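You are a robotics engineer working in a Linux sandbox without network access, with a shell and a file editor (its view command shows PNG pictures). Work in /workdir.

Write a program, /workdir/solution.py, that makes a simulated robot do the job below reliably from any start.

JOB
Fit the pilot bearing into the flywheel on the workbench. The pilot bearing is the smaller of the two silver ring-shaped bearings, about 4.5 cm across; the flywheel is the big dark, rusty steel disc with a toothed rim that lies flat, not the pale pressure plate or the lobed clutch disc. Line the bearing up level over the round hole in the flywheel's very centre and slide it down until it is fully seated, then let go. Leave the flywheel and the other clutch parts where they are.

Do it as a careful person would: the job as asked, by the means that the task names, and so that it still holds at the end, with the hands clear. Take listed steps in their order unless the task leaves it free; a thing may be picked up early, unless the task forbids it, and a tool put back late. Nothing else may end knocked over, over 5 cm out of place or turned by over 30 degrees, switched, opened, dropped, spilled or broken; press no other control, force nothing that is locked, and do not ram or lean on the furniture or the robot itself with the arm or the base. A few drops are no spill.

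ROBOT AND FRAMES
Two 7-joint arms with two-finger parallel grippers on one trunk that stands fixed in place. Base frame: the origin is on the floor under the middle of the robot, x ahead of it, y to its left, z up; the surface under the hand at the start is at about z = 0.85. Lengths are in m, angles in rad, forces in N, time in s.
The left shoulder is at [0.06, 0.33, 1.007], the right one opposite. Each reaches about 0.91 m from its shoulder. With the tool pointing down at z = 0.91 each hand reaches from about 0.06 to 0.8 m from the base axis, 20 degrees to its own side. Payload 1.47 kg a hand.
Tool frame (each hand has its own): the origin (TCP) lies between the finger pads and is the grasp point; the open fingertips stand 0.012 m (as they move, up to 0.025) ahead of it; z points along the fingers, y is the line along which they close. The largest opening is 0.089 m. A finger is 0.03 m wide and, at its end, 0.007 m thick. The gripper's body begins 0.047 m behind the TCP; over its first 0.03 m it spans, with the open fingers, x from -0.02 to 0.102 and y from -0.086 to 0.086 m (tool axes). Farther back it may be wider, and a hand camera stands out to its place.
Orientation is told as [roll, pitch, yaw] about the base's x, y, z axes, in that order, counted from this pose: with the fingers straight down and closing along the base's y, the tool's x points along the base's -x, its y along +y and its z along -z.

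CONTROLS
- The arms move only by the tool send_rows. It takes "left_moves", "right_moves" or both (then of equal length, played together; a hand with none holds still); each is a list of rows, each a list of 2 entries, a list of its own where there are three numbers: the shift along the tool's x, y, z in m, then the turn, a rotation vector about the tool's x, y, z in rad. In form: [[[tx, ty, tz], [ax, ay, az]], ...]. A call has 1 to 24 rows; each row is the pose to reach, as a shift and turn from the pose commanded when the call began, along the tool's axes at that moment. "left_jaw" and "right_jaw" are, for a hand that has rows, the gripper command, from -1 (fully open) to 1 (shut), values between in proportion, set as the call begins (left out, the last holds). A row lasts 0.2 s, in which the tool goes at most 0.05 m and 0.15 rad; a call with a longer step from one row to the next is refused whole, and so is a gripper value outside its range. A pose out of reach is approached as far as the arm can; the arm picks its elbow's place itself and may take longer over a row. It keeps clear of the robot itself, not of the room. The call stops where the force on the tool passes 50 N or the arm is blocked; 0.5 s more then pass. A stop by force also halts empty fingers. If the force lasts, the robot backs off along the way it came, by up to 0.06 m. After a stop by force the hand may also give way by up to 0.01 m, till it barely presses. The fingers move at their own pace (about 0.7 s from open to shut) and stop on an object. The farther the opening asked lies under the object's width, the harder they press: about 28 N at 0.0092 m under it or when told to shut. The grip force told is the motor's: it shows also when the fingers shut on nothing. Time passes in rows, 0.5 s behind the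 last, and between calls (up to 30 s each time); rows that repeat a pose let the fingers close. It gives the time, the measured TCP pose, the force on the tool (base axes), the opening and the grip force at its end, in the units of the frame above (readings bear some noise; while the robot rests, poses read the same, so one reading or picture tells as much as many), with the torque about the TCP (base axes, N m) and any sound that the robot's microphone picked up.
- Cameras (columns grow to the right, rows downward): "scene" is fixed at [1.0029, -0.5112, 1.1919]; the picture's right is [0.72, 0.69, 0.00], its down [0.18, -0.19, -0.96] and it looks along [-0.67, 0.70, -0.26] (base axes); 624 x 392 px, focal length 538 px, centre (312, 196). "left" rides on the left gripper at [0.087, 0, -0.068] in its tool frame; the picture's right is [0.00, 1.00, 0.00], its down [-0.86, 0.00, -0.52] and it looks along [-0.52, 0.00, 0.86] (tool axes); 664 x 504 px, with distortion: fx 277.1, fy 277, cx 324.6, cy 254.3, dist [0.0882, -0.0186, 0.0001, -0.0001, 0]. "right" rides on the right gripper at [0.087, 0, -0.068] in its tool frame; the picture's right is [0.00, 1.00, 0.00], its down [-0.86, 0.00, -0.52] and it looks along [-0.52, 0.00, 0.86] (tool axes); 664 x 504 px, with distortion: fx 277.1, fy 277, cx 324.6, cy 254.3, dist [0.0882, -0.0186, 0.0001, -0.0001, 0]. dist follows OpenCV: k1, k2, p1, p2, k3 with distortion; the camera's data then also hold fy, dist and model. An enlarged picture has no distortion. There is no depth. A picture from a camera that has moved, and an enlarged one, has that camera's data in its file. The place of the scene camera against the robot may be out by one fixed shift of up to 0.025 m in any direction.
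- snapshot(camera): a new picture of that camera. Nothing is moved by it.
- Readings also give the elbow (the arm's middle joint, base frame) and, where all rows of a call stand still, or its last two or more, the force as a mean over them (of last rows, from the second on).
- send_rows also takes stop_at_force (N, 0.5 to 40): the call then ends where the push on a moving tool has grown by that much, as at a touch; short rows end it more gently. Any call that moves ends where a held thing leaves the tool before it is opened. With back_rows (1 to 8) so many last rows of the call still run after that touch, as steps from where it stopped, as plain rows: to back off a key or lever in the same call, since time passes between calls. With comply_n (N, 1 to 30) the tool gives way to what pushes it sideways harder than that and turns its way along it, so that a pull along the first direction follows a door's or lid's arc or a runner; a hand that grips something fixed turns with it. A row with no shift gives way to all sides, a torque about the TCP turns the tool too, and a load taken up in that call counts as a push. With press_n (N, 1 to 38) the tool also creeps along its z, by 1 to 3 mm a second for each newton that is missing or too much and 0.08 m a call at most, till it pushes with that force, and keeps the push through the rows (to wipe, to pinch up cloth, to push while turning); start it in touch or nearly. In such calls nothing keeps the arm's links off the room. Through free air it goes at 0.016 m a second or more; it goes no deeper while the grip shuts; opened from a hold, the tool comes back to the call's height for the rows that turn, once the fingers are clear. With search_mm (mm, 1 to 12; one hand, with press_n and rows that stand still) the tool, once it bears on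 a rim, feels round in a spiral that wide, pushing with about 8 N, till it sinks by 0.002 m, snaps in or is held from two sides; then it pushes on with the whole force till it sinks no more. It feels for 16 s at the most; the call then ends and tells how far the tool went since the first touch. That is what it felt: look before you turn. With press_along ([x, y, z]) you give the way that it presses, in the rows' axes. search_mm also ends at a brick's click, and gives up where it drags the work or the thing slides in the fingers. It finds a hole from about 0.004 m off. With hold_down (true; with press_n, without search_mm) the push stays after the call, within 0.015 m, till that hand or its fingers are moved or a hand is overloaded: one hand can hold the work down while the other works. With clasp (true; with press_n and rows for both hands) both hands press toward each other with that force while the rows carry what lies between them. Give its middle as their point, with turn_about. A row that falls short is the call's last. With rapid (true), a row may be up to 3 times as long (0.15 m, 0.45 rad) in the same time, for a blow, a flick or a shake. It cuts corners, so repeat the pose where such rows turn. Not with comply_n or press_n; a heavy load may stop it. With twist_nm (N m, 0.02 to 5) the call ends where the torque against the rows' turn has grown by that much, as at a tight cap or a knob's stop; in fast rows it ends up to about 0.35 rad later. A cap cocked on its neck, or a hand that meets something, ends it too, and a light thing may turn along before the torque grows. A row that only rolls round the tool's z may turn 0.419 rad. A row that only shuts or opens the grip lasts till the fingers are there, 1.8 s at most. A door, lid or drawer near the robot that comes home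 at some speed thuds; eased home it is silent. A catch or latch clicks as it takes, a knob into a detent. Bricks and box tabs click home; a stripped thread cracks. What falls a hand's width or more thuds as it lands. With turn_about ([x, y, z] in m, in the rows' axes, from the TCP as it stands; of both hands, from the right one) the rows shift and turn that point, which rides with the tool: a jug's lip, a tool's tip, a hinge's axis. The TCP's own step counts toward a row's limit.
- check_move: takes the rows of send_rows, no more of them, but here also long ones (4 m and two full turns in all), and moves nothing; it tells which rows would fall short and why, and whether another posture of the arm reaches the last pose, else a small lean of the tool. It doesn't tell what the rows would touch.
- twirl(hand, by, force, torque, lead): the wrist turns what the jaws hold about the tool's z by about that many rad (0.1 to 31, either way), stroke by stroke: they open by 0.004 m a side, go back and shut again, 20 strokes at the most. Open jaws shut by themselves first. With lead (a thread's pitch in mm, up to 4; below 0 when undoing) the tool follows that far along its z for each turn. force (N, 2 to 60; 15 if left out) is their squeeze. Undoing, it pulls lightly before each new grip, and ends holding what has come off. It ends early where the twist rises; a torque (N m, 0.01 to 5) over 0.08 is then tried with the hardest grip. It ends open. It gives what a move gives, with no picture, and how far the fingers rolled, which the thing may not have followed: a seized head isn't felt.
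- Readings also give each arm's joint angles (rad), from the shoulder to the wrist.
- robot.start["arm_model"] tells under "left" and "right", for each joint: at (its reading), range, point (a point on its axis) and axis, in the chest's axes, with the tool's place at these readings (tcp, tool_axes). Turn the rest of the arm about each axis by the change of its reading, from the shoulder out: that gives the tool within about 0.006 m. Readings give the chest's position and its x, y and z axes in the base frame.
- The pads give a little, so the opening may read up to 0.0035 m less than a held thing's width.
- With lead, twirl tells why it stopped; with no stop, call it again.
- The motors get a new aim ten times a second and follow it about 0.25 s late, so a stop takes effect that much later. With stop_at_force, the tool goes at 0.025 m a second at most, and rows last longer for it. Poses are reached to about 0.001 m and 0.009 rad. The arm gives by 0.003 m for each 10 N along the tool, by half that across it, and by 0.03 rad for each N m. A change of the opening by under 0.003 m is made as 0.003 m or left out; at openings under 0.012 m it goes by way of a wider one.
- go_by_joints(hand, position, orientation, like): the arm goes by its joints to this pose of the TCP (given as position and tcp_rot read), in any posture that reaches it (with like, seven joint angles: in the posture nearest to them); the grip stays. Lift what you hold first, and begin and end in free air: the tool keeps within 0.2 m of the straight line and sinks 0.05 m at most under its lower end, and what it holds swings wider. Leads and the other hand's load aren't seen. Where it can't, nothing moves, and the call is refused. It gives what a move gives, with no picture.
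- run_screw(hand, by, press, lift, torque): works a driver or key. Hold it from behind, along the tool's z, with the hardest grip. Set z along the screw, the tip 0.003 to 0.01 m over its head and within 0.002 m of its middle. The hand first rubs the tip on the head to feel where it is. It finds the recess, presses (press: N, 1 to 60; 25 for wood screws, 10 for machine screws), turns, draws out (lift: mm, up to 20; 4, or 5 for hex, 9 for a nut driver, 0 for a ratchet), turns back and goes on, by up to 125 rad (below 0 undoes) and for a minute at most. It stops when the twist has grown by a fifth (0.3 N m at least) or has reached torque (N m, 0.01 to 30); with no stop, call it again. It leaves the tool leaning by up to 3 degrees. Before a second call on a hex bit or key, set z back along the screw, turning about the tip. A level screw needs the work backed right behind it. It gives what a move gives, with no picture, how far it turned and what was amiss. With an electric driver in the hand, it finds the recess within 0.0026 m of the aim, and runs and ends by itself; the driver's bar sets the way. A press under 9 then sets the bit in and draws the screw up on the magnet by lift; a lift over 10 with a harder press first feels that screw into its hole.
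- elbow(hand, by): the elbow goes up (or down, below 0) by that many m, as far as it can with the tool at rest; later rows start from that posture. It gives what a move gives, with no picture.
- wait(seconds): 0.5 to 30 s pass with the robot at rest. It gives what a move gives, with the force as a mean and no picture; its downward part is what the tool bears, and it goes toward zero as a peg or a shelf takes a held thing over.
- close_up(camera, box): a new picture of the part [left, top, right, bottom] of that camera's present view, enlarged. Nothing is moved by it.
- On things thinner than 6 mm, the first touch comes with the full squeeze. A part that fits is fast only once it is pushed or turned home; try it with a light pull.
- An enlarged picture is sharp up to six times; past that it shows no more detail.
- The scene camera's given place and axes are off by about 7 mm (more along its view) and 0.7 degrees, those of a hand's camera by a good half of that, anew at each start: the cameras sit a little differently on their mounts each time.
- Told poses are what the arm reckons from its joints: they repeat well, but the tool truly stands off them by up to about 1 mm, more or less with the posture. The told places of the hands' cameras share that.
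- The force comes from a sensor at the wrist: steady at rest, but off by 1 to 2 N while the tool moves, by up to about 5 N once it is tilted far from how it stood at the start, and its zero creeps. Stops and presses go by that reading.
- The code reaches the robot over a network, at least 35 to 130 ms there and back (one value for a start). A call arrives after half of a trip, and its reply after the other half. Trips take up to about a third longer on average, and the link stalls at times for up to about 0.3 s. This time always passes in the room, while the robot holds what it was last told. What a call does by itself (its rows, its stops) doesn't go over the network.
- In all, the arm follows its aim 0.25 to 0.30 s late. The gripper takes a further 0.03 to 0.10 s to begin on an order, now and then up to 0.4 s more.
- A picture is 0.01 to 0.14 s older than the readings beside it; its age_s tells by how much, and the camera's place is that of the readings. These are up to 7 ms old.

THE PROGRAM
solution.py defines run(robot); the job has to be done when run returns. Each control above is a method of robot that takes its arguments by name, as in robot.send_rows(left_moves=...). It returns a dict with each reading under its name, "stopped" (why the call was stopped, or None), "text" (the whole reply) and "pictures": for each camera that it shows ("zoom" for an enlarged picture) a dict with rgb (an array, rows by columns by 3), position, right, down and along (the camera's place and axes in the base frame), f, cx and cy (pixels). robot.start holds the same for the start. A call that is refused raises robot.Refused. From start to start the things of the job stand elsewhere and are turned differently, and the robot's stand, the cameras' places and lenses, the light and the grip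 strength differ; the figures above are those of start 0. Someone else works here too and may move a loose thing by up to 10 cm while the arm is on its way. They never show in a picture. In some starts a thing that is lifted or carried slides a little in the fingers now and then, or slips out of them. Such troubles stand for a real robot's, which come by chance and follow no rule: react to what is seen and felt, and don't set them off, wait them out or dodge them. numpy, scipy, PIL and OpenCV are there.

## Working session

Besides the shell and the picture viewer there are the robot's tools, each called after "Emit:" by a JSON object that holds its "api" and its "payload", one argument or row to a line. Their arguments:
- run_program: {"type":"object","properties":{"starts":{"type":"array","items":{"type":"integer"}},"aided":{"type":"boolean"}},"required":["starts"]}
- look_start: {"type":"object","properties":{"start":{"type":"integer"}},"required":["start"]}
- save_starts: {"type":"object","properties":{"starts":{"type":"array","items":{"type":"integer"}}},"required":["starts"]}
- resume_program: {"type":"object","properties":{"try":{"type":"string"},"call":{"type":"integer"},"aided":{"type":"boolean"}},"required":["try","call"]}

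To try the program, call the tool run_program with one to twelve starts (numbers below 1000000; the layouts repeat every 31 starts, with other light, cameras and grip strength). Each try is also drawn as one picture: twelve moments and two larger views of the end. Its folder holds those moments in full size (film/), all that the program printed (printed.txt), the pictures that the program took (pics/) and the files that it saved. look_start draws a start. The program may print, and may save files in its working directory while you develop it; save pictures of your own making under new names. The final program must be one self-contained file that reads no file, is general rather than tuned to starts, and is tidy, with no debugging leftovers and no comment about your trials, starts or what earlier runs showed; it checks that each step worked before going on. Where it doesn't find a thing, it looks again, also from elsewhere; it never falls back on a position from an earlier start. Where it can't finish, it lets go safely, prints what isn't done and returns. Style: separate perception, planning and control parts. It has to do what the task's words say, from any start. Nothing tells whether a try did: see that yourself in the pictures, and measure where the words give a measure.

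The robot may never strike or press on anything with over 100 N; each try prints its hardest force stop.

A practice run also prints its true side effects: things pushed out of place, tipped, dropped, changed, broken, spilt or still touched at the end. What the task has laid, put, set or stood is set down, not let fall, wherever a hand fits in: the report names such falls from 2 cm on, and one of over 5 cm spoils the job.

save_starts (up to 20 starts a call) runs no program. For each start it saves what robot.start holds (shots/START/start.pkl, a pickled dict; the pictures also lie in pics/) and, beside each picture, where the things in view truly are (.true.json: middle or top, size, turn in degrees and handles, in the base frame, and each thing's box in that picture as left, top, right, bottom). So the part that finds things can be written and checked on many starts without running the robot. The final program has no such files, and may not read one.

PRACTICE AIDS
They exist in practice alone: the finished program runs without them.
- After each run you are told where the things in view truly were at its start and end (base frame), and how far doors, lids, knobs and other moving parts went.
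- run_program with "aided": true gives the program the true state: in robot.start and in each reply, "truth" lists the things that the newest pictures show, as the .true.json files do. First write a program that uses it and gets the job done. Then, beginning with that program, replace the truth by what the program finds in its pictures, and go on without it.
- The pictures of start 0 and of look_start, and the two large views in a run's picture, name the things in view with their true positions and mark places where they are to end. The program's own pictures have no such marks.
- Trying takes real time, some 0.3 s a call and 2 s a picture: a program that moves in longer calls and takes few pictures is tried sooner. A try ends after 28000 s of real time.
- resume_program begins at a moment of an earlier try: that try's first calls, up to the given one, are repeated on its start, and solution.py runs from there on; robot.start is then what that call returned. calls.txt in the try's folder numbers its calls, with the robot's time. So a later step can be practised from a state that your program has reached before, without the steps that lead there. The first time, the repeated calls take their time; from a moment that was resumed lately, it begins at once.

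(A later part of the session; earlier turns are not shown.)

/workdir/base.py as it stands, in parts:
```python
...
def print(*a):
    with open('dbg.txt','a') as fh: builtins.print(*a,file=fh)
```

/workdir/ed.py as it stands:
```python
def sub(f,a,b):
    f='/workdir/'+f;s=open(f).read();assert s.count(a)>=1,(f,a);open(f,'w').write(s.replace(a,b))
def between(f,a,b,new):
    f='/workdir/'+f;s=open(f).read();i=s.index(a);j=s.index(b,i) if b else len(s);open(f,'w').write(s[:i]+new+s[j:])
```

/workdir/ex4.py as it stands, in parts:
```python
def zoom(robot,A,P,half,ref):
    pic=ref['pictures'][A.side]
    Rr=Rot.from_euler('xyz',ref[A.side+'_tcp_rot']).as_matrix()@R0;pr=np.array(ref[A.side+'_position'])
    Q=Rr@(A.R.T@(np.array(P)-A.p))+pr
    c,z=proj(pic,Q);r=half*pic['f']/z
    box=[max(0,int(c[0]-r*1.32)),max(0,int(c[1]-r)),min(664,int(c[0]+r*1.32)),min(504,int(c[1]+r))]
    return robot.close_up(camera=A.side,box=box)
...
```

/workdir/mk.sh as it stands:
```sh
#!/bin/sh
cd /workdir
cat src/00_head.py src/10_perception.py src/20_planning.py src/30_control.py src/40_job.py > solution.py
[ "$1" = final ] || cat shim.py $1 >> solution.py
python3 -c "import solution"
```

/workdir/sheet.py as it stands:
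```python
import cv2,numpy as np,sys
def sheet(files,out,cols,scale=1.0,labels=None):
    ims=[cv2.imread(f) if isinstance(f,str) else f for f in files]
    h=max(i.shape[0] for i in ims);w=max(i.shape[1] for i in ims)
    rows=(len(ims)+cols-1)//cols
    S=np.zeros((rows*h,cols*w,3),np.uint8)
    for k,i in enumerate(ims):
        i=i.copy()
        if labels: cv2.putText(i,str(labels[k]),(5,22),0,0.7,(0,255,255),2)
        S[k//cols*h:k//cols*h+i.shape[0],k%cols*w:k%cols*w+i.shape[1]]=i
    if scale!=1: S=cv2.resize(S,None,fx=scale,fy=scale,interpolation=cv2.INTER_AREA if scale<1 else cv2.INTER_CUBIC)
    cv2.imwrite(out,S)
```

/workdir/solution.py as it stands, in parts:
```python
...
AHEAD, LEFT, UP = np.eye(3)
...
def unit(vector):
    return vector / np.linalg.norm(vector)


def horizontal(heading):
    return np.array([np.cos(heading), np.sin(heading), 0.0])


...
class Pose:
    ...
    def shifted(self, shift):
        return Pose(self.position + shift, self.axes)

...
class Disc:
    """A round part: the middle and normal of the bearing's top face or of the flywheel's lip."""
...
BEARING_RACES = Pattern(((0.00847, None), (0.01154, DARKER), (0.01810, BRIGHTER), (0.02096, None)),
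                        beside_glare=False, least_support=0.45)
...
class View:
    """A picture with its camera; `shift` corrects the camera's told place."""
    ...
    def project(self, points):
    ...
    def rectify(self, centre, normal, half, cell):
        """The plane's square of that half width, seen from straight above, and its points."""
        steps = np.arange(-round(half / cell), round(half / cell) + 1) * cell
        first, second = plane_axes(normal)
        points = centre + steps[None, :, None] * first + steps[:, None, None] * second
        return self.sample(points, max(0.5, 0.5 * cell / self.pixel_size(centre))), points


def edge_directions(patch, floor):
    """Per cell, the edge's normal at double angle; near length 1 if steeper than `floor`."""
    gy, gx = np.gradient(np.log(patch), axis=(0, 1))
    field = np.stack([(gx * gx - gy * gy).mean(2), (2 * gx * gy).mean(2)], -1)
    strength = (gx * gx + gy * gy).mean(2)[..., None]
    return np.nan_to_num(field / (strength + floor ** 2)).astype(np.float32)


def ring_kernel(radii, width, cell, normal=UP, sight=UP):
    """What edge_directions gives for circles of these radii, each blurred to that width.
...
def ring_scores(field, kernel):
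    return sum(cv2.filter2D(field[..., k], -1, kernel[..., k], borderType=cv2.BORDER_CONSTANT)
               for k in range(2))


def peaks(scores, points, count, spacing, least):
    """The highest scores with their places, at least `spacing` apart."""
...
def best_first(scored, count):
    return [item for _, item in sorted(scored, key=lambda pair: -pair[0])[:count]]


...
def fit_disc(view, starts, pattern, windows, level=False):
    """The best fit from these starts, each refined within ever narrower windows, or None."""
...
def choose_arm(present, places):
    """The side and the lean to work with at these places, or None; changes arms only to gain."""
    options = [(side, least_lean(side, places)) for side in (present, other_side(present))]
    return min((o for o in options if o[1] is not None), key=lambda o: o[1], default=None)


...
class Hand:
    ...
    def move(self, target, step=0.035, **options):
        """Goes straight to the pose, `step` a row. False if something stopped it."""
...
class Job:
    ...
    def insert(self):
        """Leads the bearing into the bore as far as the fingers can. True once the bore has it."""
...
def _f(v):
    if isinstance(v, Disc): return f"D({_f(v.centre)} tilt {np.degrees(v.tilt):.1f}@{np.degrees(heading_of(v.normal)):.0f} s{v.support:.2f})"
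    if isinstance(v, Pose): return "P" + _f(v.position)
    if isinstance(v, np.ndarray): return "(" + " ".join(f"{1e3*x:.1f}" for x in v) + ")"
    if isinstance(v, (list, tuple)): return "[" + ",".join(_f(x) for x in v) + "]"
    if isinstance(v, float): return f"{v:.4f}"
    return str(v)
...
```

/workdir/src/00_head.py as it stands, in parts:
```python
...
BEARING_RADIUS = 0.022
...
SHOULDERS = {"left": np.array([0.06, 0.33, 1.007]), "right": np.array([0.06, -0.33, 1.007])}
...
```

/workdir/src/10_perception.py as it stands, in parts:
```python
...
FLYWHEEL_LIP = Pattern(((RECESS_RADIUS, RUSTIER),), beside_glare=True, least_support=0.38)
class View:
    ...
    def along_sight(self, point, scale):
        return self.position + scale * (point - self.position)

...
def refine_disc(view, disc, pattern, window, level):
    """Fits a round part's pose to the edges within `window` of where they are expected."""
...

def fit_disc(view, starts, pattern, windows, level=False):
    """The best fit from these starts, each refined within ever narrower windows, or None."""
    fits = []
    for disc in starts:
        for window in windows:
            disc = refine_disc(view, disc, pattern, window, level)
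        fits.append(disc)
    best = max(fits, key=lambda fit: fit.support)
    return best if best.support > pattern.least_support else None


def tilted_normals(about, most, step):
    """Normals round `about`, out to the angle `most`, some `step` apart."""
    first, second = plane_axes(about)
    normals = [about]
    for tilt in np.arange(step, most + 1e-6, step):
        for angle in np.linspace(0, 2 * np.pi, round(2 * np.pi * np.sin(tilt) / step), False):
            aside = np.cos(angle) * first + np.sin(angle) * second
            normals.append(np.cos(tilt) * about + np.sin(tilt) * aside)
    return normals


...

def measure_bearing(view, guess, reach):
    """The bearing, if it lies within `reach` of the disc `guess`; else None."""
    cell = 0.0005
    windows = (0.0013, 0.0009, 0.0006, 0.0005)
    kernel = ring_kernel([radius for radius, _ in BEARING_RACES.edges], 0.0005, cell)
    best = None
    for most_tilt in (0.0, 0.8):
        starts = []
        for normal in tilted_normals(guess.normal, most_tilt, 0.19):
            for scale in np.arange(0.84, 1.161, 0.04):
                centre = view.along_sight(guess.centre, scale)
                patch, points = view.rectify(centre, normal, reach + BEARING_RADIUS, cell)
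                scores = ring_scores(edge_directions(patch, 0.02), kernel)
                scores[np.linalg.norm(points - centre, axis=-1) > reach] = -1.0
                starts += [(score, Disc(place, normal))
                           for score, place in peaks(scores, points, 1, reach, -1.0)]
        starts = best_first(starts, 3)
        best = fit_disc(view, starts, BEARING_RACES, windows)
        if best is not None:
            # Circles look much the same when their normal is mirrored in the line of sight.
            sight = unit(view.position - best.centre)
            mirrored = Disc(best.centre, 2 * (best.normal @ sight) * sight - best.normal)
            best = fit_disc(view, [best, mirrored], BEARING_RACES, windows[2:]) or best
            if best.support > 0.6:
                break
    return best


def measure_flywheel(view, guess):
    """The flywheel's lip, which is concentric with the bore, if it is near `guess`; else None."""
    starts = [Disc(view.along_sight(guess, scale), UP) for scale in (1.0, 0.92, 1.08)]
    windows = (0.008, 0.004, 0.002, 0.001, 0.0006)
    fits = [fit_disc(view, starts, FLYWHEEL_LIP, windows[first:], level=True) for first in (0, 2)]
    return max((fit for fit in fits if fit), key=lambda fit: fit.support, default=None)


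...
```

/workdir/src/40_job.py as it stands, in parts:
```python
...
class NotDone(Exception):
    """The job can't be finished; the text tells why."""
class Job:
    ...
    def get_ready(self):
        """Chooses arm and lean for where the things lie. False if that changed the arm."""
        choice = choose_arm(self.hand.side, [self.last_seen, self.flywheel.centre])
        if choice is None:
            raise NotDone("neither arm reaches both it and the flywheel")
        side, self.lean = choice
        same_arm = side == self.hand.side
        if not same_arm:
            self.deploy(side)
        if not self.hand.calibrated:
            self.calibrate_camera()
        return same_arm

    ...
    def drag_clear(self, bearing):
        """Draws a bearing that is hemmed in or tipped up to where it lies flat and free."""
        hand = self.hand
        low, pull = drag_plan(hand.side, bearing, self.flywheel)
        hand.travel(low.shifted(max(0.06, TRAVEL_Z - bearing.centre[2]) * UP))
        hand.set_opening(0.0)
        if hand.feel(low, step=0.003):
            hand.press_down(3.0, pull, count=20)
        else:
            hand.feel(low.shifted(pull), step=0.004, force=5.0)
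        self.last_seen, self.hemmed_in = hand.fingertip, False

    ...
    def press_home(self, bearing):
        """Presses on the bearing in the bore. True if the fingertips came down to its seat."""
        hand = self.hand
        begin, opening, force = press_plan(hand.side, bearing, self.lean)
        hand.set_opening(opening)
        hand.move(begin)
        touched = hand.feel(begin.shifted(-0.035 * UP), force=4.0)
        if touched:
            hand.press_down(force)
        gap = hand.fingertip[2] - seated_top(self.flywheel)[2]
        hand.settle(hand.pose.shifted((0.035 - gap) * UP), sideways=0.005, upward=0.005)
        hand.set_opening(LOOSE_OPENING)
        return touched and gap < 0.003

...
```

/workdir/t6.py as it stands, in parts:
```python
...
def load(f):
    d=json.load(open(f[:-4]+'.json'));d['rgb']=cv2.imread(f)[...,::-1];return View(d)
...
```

```bash
cd /workdir && python3 sm.py 018 | cut -c1-1300
```

```text
018_start3 HARNESS 155 180 23 F(588.7 53.8 872.6)39.7@179 DRAG@103 F(579.2 52.4 861.2)0.6@92 pick_X@116 F(579.0 52.2 861.3)0.2@-130 DRAG@127 F(516.9 50.6 861.2)0.2@-167 [t0 f4.3] pick_+ DROP carryX@148 F(536.7 66.6 861.2)0.1@44 [t0 f4.0] pick_+ DROP carryX@172 F(559.7 53.8 861.0)0.2@-135 [t0 f3.8] pick_+ carry+ [t1 f7.1] [t0 f7.0 -0.0,-0.2,2.9] [t0 f7.4 1.1,0.2,0.2] [t0 f7.2 0.8,0.5,4.3] [t0 f7.1 -0.2,-0.0,2.7] [t0 f7.2 0.4,-0.3,2.5] [t0 f7.0 -0.1,0.2,2.2] [t0 f7.1 0.0,0.3,-6.4] inser+ I(739.3 54.0 868.6)0.4@75 press+ I(739.0 53.5 868.6)0.5@81 250 381.6 | OK
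018_start9 HARNESS 155 180 23 F(536.0 -40.8 872.0)34.6@176 DRAG@79 F(535.6 -41.5 872.1)34.0@176 DRAG@90 F(530.0 -41.2 861.0)0.0@-131 pick_X@103 F(529.9 -41.0 861.3)0.6@-126 DRAG@114 F(469.9 -41.5 860.9)0.5@-130 [t0 f4.0] pick_+ DROP carryX@132 F(478.4 -49.9 861.1)0.3@-165 [t0 f4.0] pick_+ DROP carryX@154 F(485.3 -45.6 861.0)0.3@-102 [t0 f3.5] pick_+ carry+ . . [t0 f3.8 -0.2,0.6,0.5] . . . [t0 f3.8 -0.2,-0.2,-2.6] inser+ I(689.2 -45.6 868.9)0.5@-119 press+ I(689.0 -45.7 869.0)0.5@-132 229 327.9 | OK
018_start10 HARNESS 154 178 23 F(540.0 7.9 873.1)39.2@175 DRAG@51 F(500.2 6.7 861.6)0.3@-142 [t0 f3.2] pick_+ carry+ . . . [t1 f3.5 0.4,0.4,-2.3] inser+ I(691.5 3.6 869.2)0.2@128 press+ I(691.0 4.4 869.1)0.2@75 112 162.3 | OK
018_start11 HARNESS 158 180 23 F(642.0 -43.3 873.9)45.6@177 DRAG@68 F(640.9 -45.7 873.2)42.6@-180 DRAG@79 F(635.2 -48.1 871.5)32.5@-175 DRAG@90 F(634.8 -49.5 871.3)32.2@-175 DRAG@101 F(629.9 -53.2 870.1)27.9@-173 LOSTVIEW pick_X@117 F(629.9 -47.7 861.3)0.9@-23 pick_X@132 F(629.6 -47.5 861.6)1.2@-58 DRAG@143 F(568.0 -48.5 861.5)0.3@-77 [t0 f3.6] pick_+ carry+ . . [t1 f3.6 -1.3,-0.4,0.6] . . . . [t0 f3.5 0.6,-0.0,-2.6] inser+ I(790.8 -45.7 869.6)1.5@53 press+ I(790.2 -45.9 869.4)2.1@51 216 337.3 | OK
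018_start17 HARNESS 148 182 23 F(531.2 -58.4 861.5)0.4@103 [t0 f4.1] pick_+ carry+ . . . . [t1 f4.3 -0.1,0.2,-3.4] inser+ I(741.0 -47.3 870.1)1.1@106 press+ I(741.0 -47.1 869.7)1.3@113 114 153.8 | OK
```

```bash
cd /workdir && sed -i 's/hand.press_down(3.0, pull, count=20)/hand.press_down(5.0, pull, count=20)/' src/40_job.py && sed -n 44,60p runs/014_start0/calls.txt | cut -c1-150; cat > harness2.py <<'EOF'

_run2=run
def run(robot):
    pics={s:robot.snapshot(camera=s)["pictures"][s] for s in SHOULDERS}
    st=dict(robot.wait(seconds=0.5));st["pictures"]=pics
    class R:
        start=st;Refused=robot.Refused
        def __getattr__(s,n): return getattr(robot,n)
    _run2(R())
_dep=Job.deploy
def _hdep(self,side):
    if self.hand is None:
        side="right";self.last_seen=np.array([0.581,0.054,0.91])
    _dep(self,side)
Job.deploy=_hdep
EOF
./mk.sh harness2.py
```

```text
44 67.7 s send_rows
45 69.6 s send_rows
46 69.7 s snapshot
47 70.3 s close_up
48 77.2 s close_up
49 82.2 s close_up
50 89.7 s close_up
51 96.4 s send_rows
52 96.5 s snapshot
53 97.1 s close_up
54 103.4 s close_up
55 109.9 s close_up
56 117.2 s close_up
57 126.0 s send_rows
58 126.2 s snapshot
59 126.7 s close_up
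60 133.4 s close_up
```

Emit:
{"api": "resume_program", "payload": {
  "try": "014_start0",
  "call": 45,
  "aided": true
}}

```text
start 0: the program ran to its end; ended at 545 s after 91 calls; force stops 0; side effects: none; picture: runs/019_start0/film.png
truly, at the start (base frame, m): pilot bearing middle [0.521, -0.124, 0.855], turned -13.0 degrees; flywheel's centre bore top [0.741, 0.054, 0.857], turned -90.0 degrees; cover bolt middle [0.62, 0.086, 0.884], turned -90.0 degrees; small washer middle [0.624, 0.21, 0.853], turned -90.0 degrees; plastic tag middle [0.63, 0.015, 0.851], turned -90.0 degrees; black card end middle [0.665, 0.218, 0.853], turned to 0.0 degrees (shut 0.0, open 150.0); plastic tag middle [0.631, -0.219, 0.851], turned -90.0 degrees; cover bolt middle [0.653, -0.034, 0.884], turned -90.0 degrees; cover bolt middle [0.709, 0.175, 0.884], turned -90.0 degrees; purple battery pack release button middle [0.723, 0.266, 0.895], slid to -0.0 (shut 0.0, open 0.003)
truly, at the end (base frame, m): pilot bearing middle [0.564, 0.067, 0.872], turned -84.0 degrees; flywheel's centre bore top [0.741, 0.054, 0.857], turned -90.0 degrees; cover bolt middle [0.653, -0.034, 0.884], turned -90.0 degrees; plastic tag middle [0.631, -0.219, 0.851], turned -90.0 degrees; pressure plate middle [0.736, -0.161, 0.894], turned -90.0 degrees; plastic tag middle [0.63, 0.015, 0.851], turned -90.0 degrees; cover bolt middle [0.62, 0.086, 0.884], turned -90.0 degrees; cardboard sheet middle [0.775, -0.037, 0.855], turned -90.0 degrees; round cream release button middle [0.724, -0.336, 0.9], slid to -0.0 (shut 0.0, open 0.004); flywheel middle [0.741, 0.054, 0.875], turned -90.0 degrees; terminal clamp bolt middle [0.681, -0.338, 0.861], turned to -0.0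 degrees (shut 0.0, open 720.0); red box flap middle [0.677, -0.34, 0.851], turned -90.0 degrees; battery terminal clamp middle [0.682, -0.358, 0.859], turned -98.0 degrees; vice jaw middle [0.32, 0.76, 0.92], slid to 0.0 (shut 0.0, open 0.08); dusty battery pack middle [0.775, -0.326, 0.884], turned -85.0 degrees; vice screw bar middle [0.245, 0.76, 0.896], turned to 0.0 degrees (shut 0.0, open 200.0)
truly, parts that move: black card end turns from 0 (shut) to 150 (open) degrees: 0 at the start, 0 to 0 on the way, 0 at the end; purple battery pack release button slides from 0 (shut) to 3 (open) mm: -0 at the start, -0 to -0 on the way, -0 at the end; vice jaw slides from 0 (shut) to 80 (open) mm: 0 at the start, 0 to 0 on the way, 0 at the end; vice screw bar turns from 0 (shut) to 200 (open) degrees: 0 at the start, 0 to 0 on the way, 0 at the end; round cream release button slides from 0 (shut) to 4 (open) mm: -0 at the start, -0 to -0 on the way, -0 at the end; terminal clamp bolt turns from 0 (shut) to 720 (open) degrees: -0 at the start, -0 to -0 on the way, -0 at the end; black card end turns from 0 (shut) to 150 (open) degrees: 0 at the start, 0 to 0 on the way, 0 at the end; black card end turns from 0 (shut) to 150 (open) degrees: 0 at the start, 0 to 0 on the way, 0 at the end
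Not done: the pilot bearing isn't seated in the flywheel (it wasn't found).
```

```bash
cd /workdir && grep see_bearing runs/019_start0/dbg.txt | awk '{s=$0; gsub(/[()]/," ",s); split(s,a,"see_bearing"); split(a[2],b," "); if ((b[1]-564)^2+(b[2]-67)^2<400) print}' | cut -c1-120; ls runs/019_start0/pics | grep -c zoom; python3 - <<'EOF'
import json,glob,cv2,sys
sys.path.insert(0,'/workdir')
from solution import *
from sheet import sheet
fs=[]
for f in sorted(glob.glob('runs/019_start0/pics/*zoom.png')):
    d=json.load(open(f[:-4]+'.json'));d['rgb']=cv2.imread(f)[...,::-1];v=View(d)
    p=v.project(np.array([0.564,0.067,0.872]))
    if np.abs(p-v.size/2).max()<90: fs.append(f)
print(fs)
sheet(fs[:9],'v/a.png',3,0.7,labels=[f[-12:] for f in fs[:9]])
EOF
```

```text
[ 44 236.7]   see_bearing (557.0 65.0 872.0) -> None true [0.564, 0.067, 0.872] 90
[ 52 289.3]   see_bearing (557.0 66.0 872.0) -> None true [0.564, 0.067, 0.872] 90
[ 54 289.3]   see_bearing (557.0 70.0 872.0) -> None true [0.564, 0.067, 0.872] 90
[ 68 394.2]   see_bearing (568.2 67.5 872.0) -> None true [0.564, 0.067, 0.872] 90
[ 76 444.7]   see_bearing (568.2 68.5 872.0) -> None true [0.564, 0.067, 0.872] 90
[ 85 496.0]   see_bearing (569.2 66.5 872.0) -> None true [0.564, 0.067, 0.872] 90
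116
['runs/019_start0/pics/120_zoom.png', 'runs/019_start0/pics/131_zoom.png', 'runs/019_start0/pics/134_zoom.png', 'runs/019_start0/pics/151_zoom.png', 'runs/019_start0/pics/161_zoom.png', 'runs/019_start0/pics/172_zoom.png']
```

View /workdir/v/a.png

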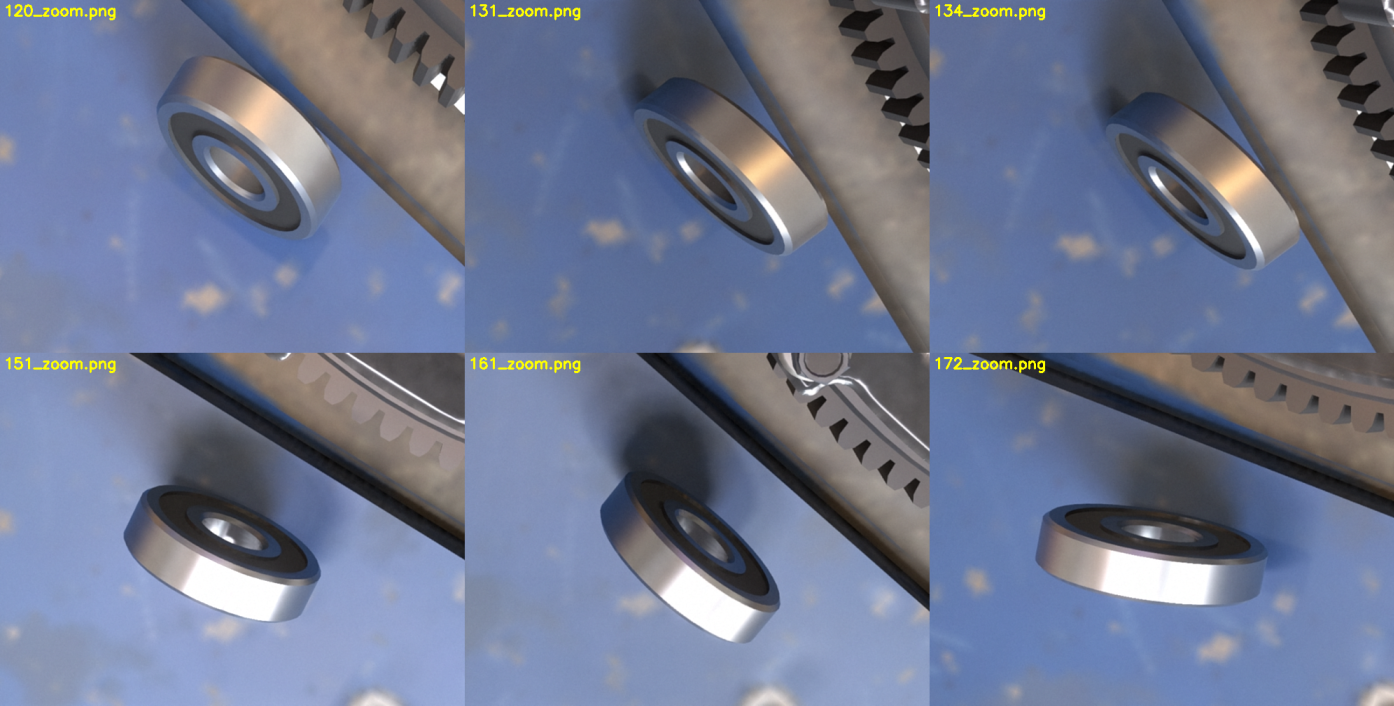

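```bash
cd /workdir && grep -m1 calibrate_camera runs/019_start0/dbg.txt; cat > t7.py <<'EOF'
import json,glob,cv2,time,sys
from solution import *
import solution as S
def load(f):
    d=json.load(open(f[:-4]+'.json'));d['rgb']=cv2.imread(f)[...,::-1];return View(d)
true=np.array([0.564,0.067,0.872])
BEARING_RACES.least_support=0.0
for n in (120,131,134,151,161,172):
    v=load(f'runs/019_start0/pics/{n}_zoom.png')
    s=unit(v.position-true);res=[]
    for h in np.radians(np.arange(-24,25,4)):
      for e in (-0.06,0,0.06):
        nn=unit(horizontal(h)+e*UP);nn=nn*np.sign(nn@s)
        cell=0.0005;k=ring_kernel([r for r,_ in BEARING_RACES.edges],0.0005,cell)
        c=true+0.0055*nn
        patch,pts=v.rectify(c,nn,0.05,cell);sc=ring_scores(edge_directions(patch,0.02),k)
        p=peaks(sc,pts,1,0.05,-1)[0];res.append((p[0],Disc(p[1],nn)))
    st=best_first(res,3)
    b=fit_disc(v,st,BEARING_RACES,(0.0013,0.0009,0.0006,0.0005))
    print(n,'cos %.2f'%(st[0].normal@s),'score %.2f'%max(r[0] for r in res),st[0].normal.round(2),S._f(b))
EOF
python3 t7.py
```

```text
[ 13  91.2]  calibrate_camera = None right shift (4.9 -2.2 -4.8) fly D((740.2 54.5 884.1) tilt 0.0@0 s0.00) lean 22
120 cos 0.35 score 0.67 [-1.   -0.07 -0.  ] D((557.0 61.9 865.5) tilt 90.1@-175 s0.77)
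131 cos 0.28 score 0.68 [-1.   -0.07 -0.  ] D((557.5 61.8 865.9) tilt 90.1@-175 s0.61)
134 cos 0.28 score 0.68 [-1.   -0.07 -0.  ] D((557.4 61.9 866.0) tilt 90.1@-175 s0.59)
151 cos 0.32 score 0.72 [1.   0.07 0.  ] D((567.6 63.7 865.3) tilt 90.0@5 s0.64)
161 cos 0.28 score 0.70 [1.   0.07 0.  ] D((567.9 63.9 865.9) tilt 90.0@5 s0.61)
172 cos 0.25 score 0.59 [1.   0.07 0.  ] D((569.2 60.4 870.5) tilt 89.6@4 s0.20)
```

```bash
cd /workdir && python3 - <<'EOF'
from ed import *
Q='src/10_perception.py'
between(Q,'def measure_bearing(','def measure_flywheel(','''def bearing_starts(view, guess, normals, reach):
    """The few poses near `guess`, with one of these normals, that match the bearing's face best."""
    cell = 0.0005
    kernel = ring_kernel([radius for radius, _ in BEARING_RACES.edges], 0.0005, cell)
    starts = []
    for normal, scale in product(normals, np.arange(0.84, 1.161, 0.04)):
        centre = view.along_sight(guess.centre, scale)
        patch, points = view.rectify(centre, normal, reach + BEARING_RADIUS, cell)
        scores = ring_scores(edge_directions(patch, 0.02), kernel)
        scores[np.linalg.norm(points - centre, axis=-1) > reach] = -1.0
        tops = peaks(scores, points, 1, reach, -1.0)
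        starts += [(score, Disc(place, normal)) for score, place in tops]
    return best_first(starts, 3)


def measure_bearing(view, guess, reach):
    """The bearing, if it lies within `reach` of the disc `guess`; else None."""
    windows = (0.0013, 0.0009, 0.0006, 0.0005)
    sight = unit(view.position - guess.centre)
    searches = [[guess.normal], tilted_normals(guess.normal, 0.8, 0.19)]
    if guess.tilt > 0.6:
        on_edge = map(horizontal, np.arange(0.0, 2 * np.pi, 0.06))
        searches.append([normal for normal in on_edge if normal @ sight > 0.2])
    fits = []
    for normals in searches:
        fit = fit_disc(view, bearing_starts(view, guess, normals, reach), BEARING_RACES, windows)
        if fit:
            # Circles look much the same when their normal is mirrored in the line of sight.
            mirrored = Disc(fit.centre, 2 * (fit.normal @ sight) * sight - fit.normal)
            fits.append(fit_disc(view, [fit, mirrored], BEARING_RACES, windows[2:]) or fit)
            if fits[-1].support > 0.6:
                break
    return best_supported(fits)


''')
between(Q,'def fit_disc(','def tilted_normals(','''def best_supported(fits):
    return max(filter(None, fits), key=lambda fit: fit.support, default=None)


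def fit_disc(view, starts, pattern, windows, level=False):
    """The best fit from these starts, each refined within ever narrower windows, or None."""
    fits = []
    for disc in starts:
        for window in windows:
            disc = refine_disc(view, disc, pattern, window, level)
        fits.append(disc)
    return best_supported(fit for fit in fits if fit.support > pattern.least_support)


''')
sub(Q,'''    fits = [fit_disc(view, starts, FLYWHEEL_LIP, windows[first:], level=True) for first in (0, 2)]
    return max((fit for fit in fits if fit), key=lambda fit: fit.support, default=None)
''','''    return best_supported(fit_disc(view, starts, FLYWHEEL_LIP, windows[first:], level=True)
                          for first in (0, 2))
''')
EOF
./mk.sh harness2.py
```

```text
(no output)
```

Emit:
{"api": "resume_program", "payload": {
  "try": "014_start0",
  "call": 45,
  "aided": true
}}

```text
start 0: the program ran to its end; ended at 373 s after 101 calls; force stops 0; side effects: none; picture: runs/020_start0/film.png
truly, at the start (base frame, m): pilot bearing middle [0.521, -0.124, 0.855], turned -13.0 degrees; flywheel's centre bore top [0.741, 0.054, 0.857], turned -90.0 degrees; cover bolt middle [0.62, 0.086, 0.884], turned -90.0 degrees; small washer middle [0.624, 0.21, 0.853], turned -90.0 degrees; plastic tag middle [0.63, 0.015, 0.851], turned -90.0 degrees; black card end middle [0.665, 0.218, 0.853], turned to 0.0 degrees (shut 0.0, open 150.0); plastic tag middle [0.631, -0.219, 0.851], turned -90.0 degrees; cover bolt middle [0.653, -0.034, 0.884], turned -90.0 degrees; cover bolt middle [0.709, 0.175, 0.884], turned -90.0 degrees; purple battery pack release button middle [0.723, 0.266, 0.895], slid to -0.0 (shut 0.0, open 0.003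)
truly, at the end (base frame, m): pilot bearing middle [0.741, 0.054, 0.863], turned -60.0 degrees; flywheel's centre bore top [0.741, 0.054, 0.857], turned -90.0 degrees; cover bolt middle [0.652, -0.034, 0.884], turned -90.0 degrees; plastic tag middle [0.631, -0.219, 0.851], turned -90.0 degrees; pressure plate middle [0.735, -0.161, 0.894], turned -90.0 degrees; plastic tag middle [0.63, 0.015, 0.851], turned -90.0 degrees; cover bolt middle [0.62, 0.087, 0.884], turned -90.0 degrees; cardboard sheet middle [0.775, -0.037, 0.855], turned -90.0 degrees; round cream release button middle [0.724, -0.336, 0.9], slid to -0.0 (shut 0.0, open 0.004); flywheel middle [0.741, 0.054, 0.875], turned -90.0 degrees; terminal clamp bolt middle [0.68, -0.337, 0.861], turned to -0.0 degrees (shut 0.0, open 720.0); red box flap middle [0.677, -0.339, 0.851], turned -90.0 degrees; battery terminal clamp middle [0.682, -0.358, 0.859], turned -98.0 degrees; vice jaw middle [0.32, 0.76, 0.92], slid to 0.0 (shut 0.0, open 0.08); dusty battery pack middle [0.775, -0.326, 0.884], turned -85.0 degrees; vice screw bar middle [0.245, 0.76, 0.896], turned to 0.0 degrees (shut 0.0, open 200.0)
truly, parts that move: black card end turns from 0 (shut) to 150 (open) degrees: 0 at the start, 0 to 0 on the way, 0 at the end; purple battery pack release button slides from 0 (shut) to 3 (open) mm: -0 at the start, -0 to -0 on the way, -0 at the end; vice jaw slides from 0 (shut) to 80 (open) mm: 0 at the start, 0 to 0 on the way, 0 at the end; vice screw bar turns from 0 (shut) to 200 (open) degrees: 0 at the start, 0 to 0 on the way, 0 at the end; round cream release button slides from 0 (shut) to 4 (open) mm: -0 at the start, -0 to -0 on the way, -0 at the end; terminal clamp bolt turns from 0 (shut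) to 720 (open) degrees: -0 at the start, -0 to -0 on the way, -0 at the end; black card end turns from 0 (shut) to 150 (open) degrees: 0 at the start, 0 to 0 on the way, 0 at the end; black card end turns from 0 (shut) to 150 (open) degrees: 0 at the start, 0 to 0 on the way, 0 at the end
The pilot bearing is seated in the flywheel.
```

```bash
cd /workdir && python3 - <<'EOF'
from ed import *
J='src/40_job.py'
sub(J,'''        choice = choose_arm(self.hand.side, [self.last_seen, self.flywheel.centre])
        if choice is None:
            raise NotDone("neither arm reaches both it and the flywheel")
''','''        choice = (choose_arm(self.hand.side, [self.flywheel.centre, self.last_seen])
                  or choose_arm(self.hand.side, [self.flywheel.centre]))
        if choice is None:
            raise NotDone("neither arm reaches the flywheel")
''')
sub(J,'''        hand.move(begin)
''','''        hand.move(begin.shifted(0.025 * UP))
        hand.move(begin)
''')
EOF
./mk.sh final; awk 'length>100{print FILENAME": "FNR": "length}' solution.py; python3 -m pyflakes solution.py 2>&1 | head; python3 - <<'EOF'
import re
s=open('/workdir/solution.py').read()
for n in set(re.findall(r'^(?:def |class |    def )(\w+)',s,re.M))|set(re.findall(r'^([A-Z_]+) =',s,re.M)):
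    if len(re.findall(r'\b'+n+r'\b',s))<2: print('unused',n)
EOF
wc -l solution.py; python3 sm.py 020 | cut -c1-500; ./mk.sh
```

```text
solution.py: 285: 102
solution.py: 771: 101
python3.13: No module named pyflakes
unused run
1099 solution.py
020_start0 fly@5 cal 0.43 R22 none none none none none none none none none none none none none none none none none none none none none F(557.7 65.2 872.0)90.1@-174 DRAG@49 F(536.6 62.8 860.5)0.7@101 [t0 f4.4] pick_+ carry+ . . [t0 f4.5 0.2,-0.1,-3.6] inser+ I(740.0 54.4 868.8)0.5@74 press+ I(739.7 54.2 868.8)0.6@75  98 372.7 | OK
```

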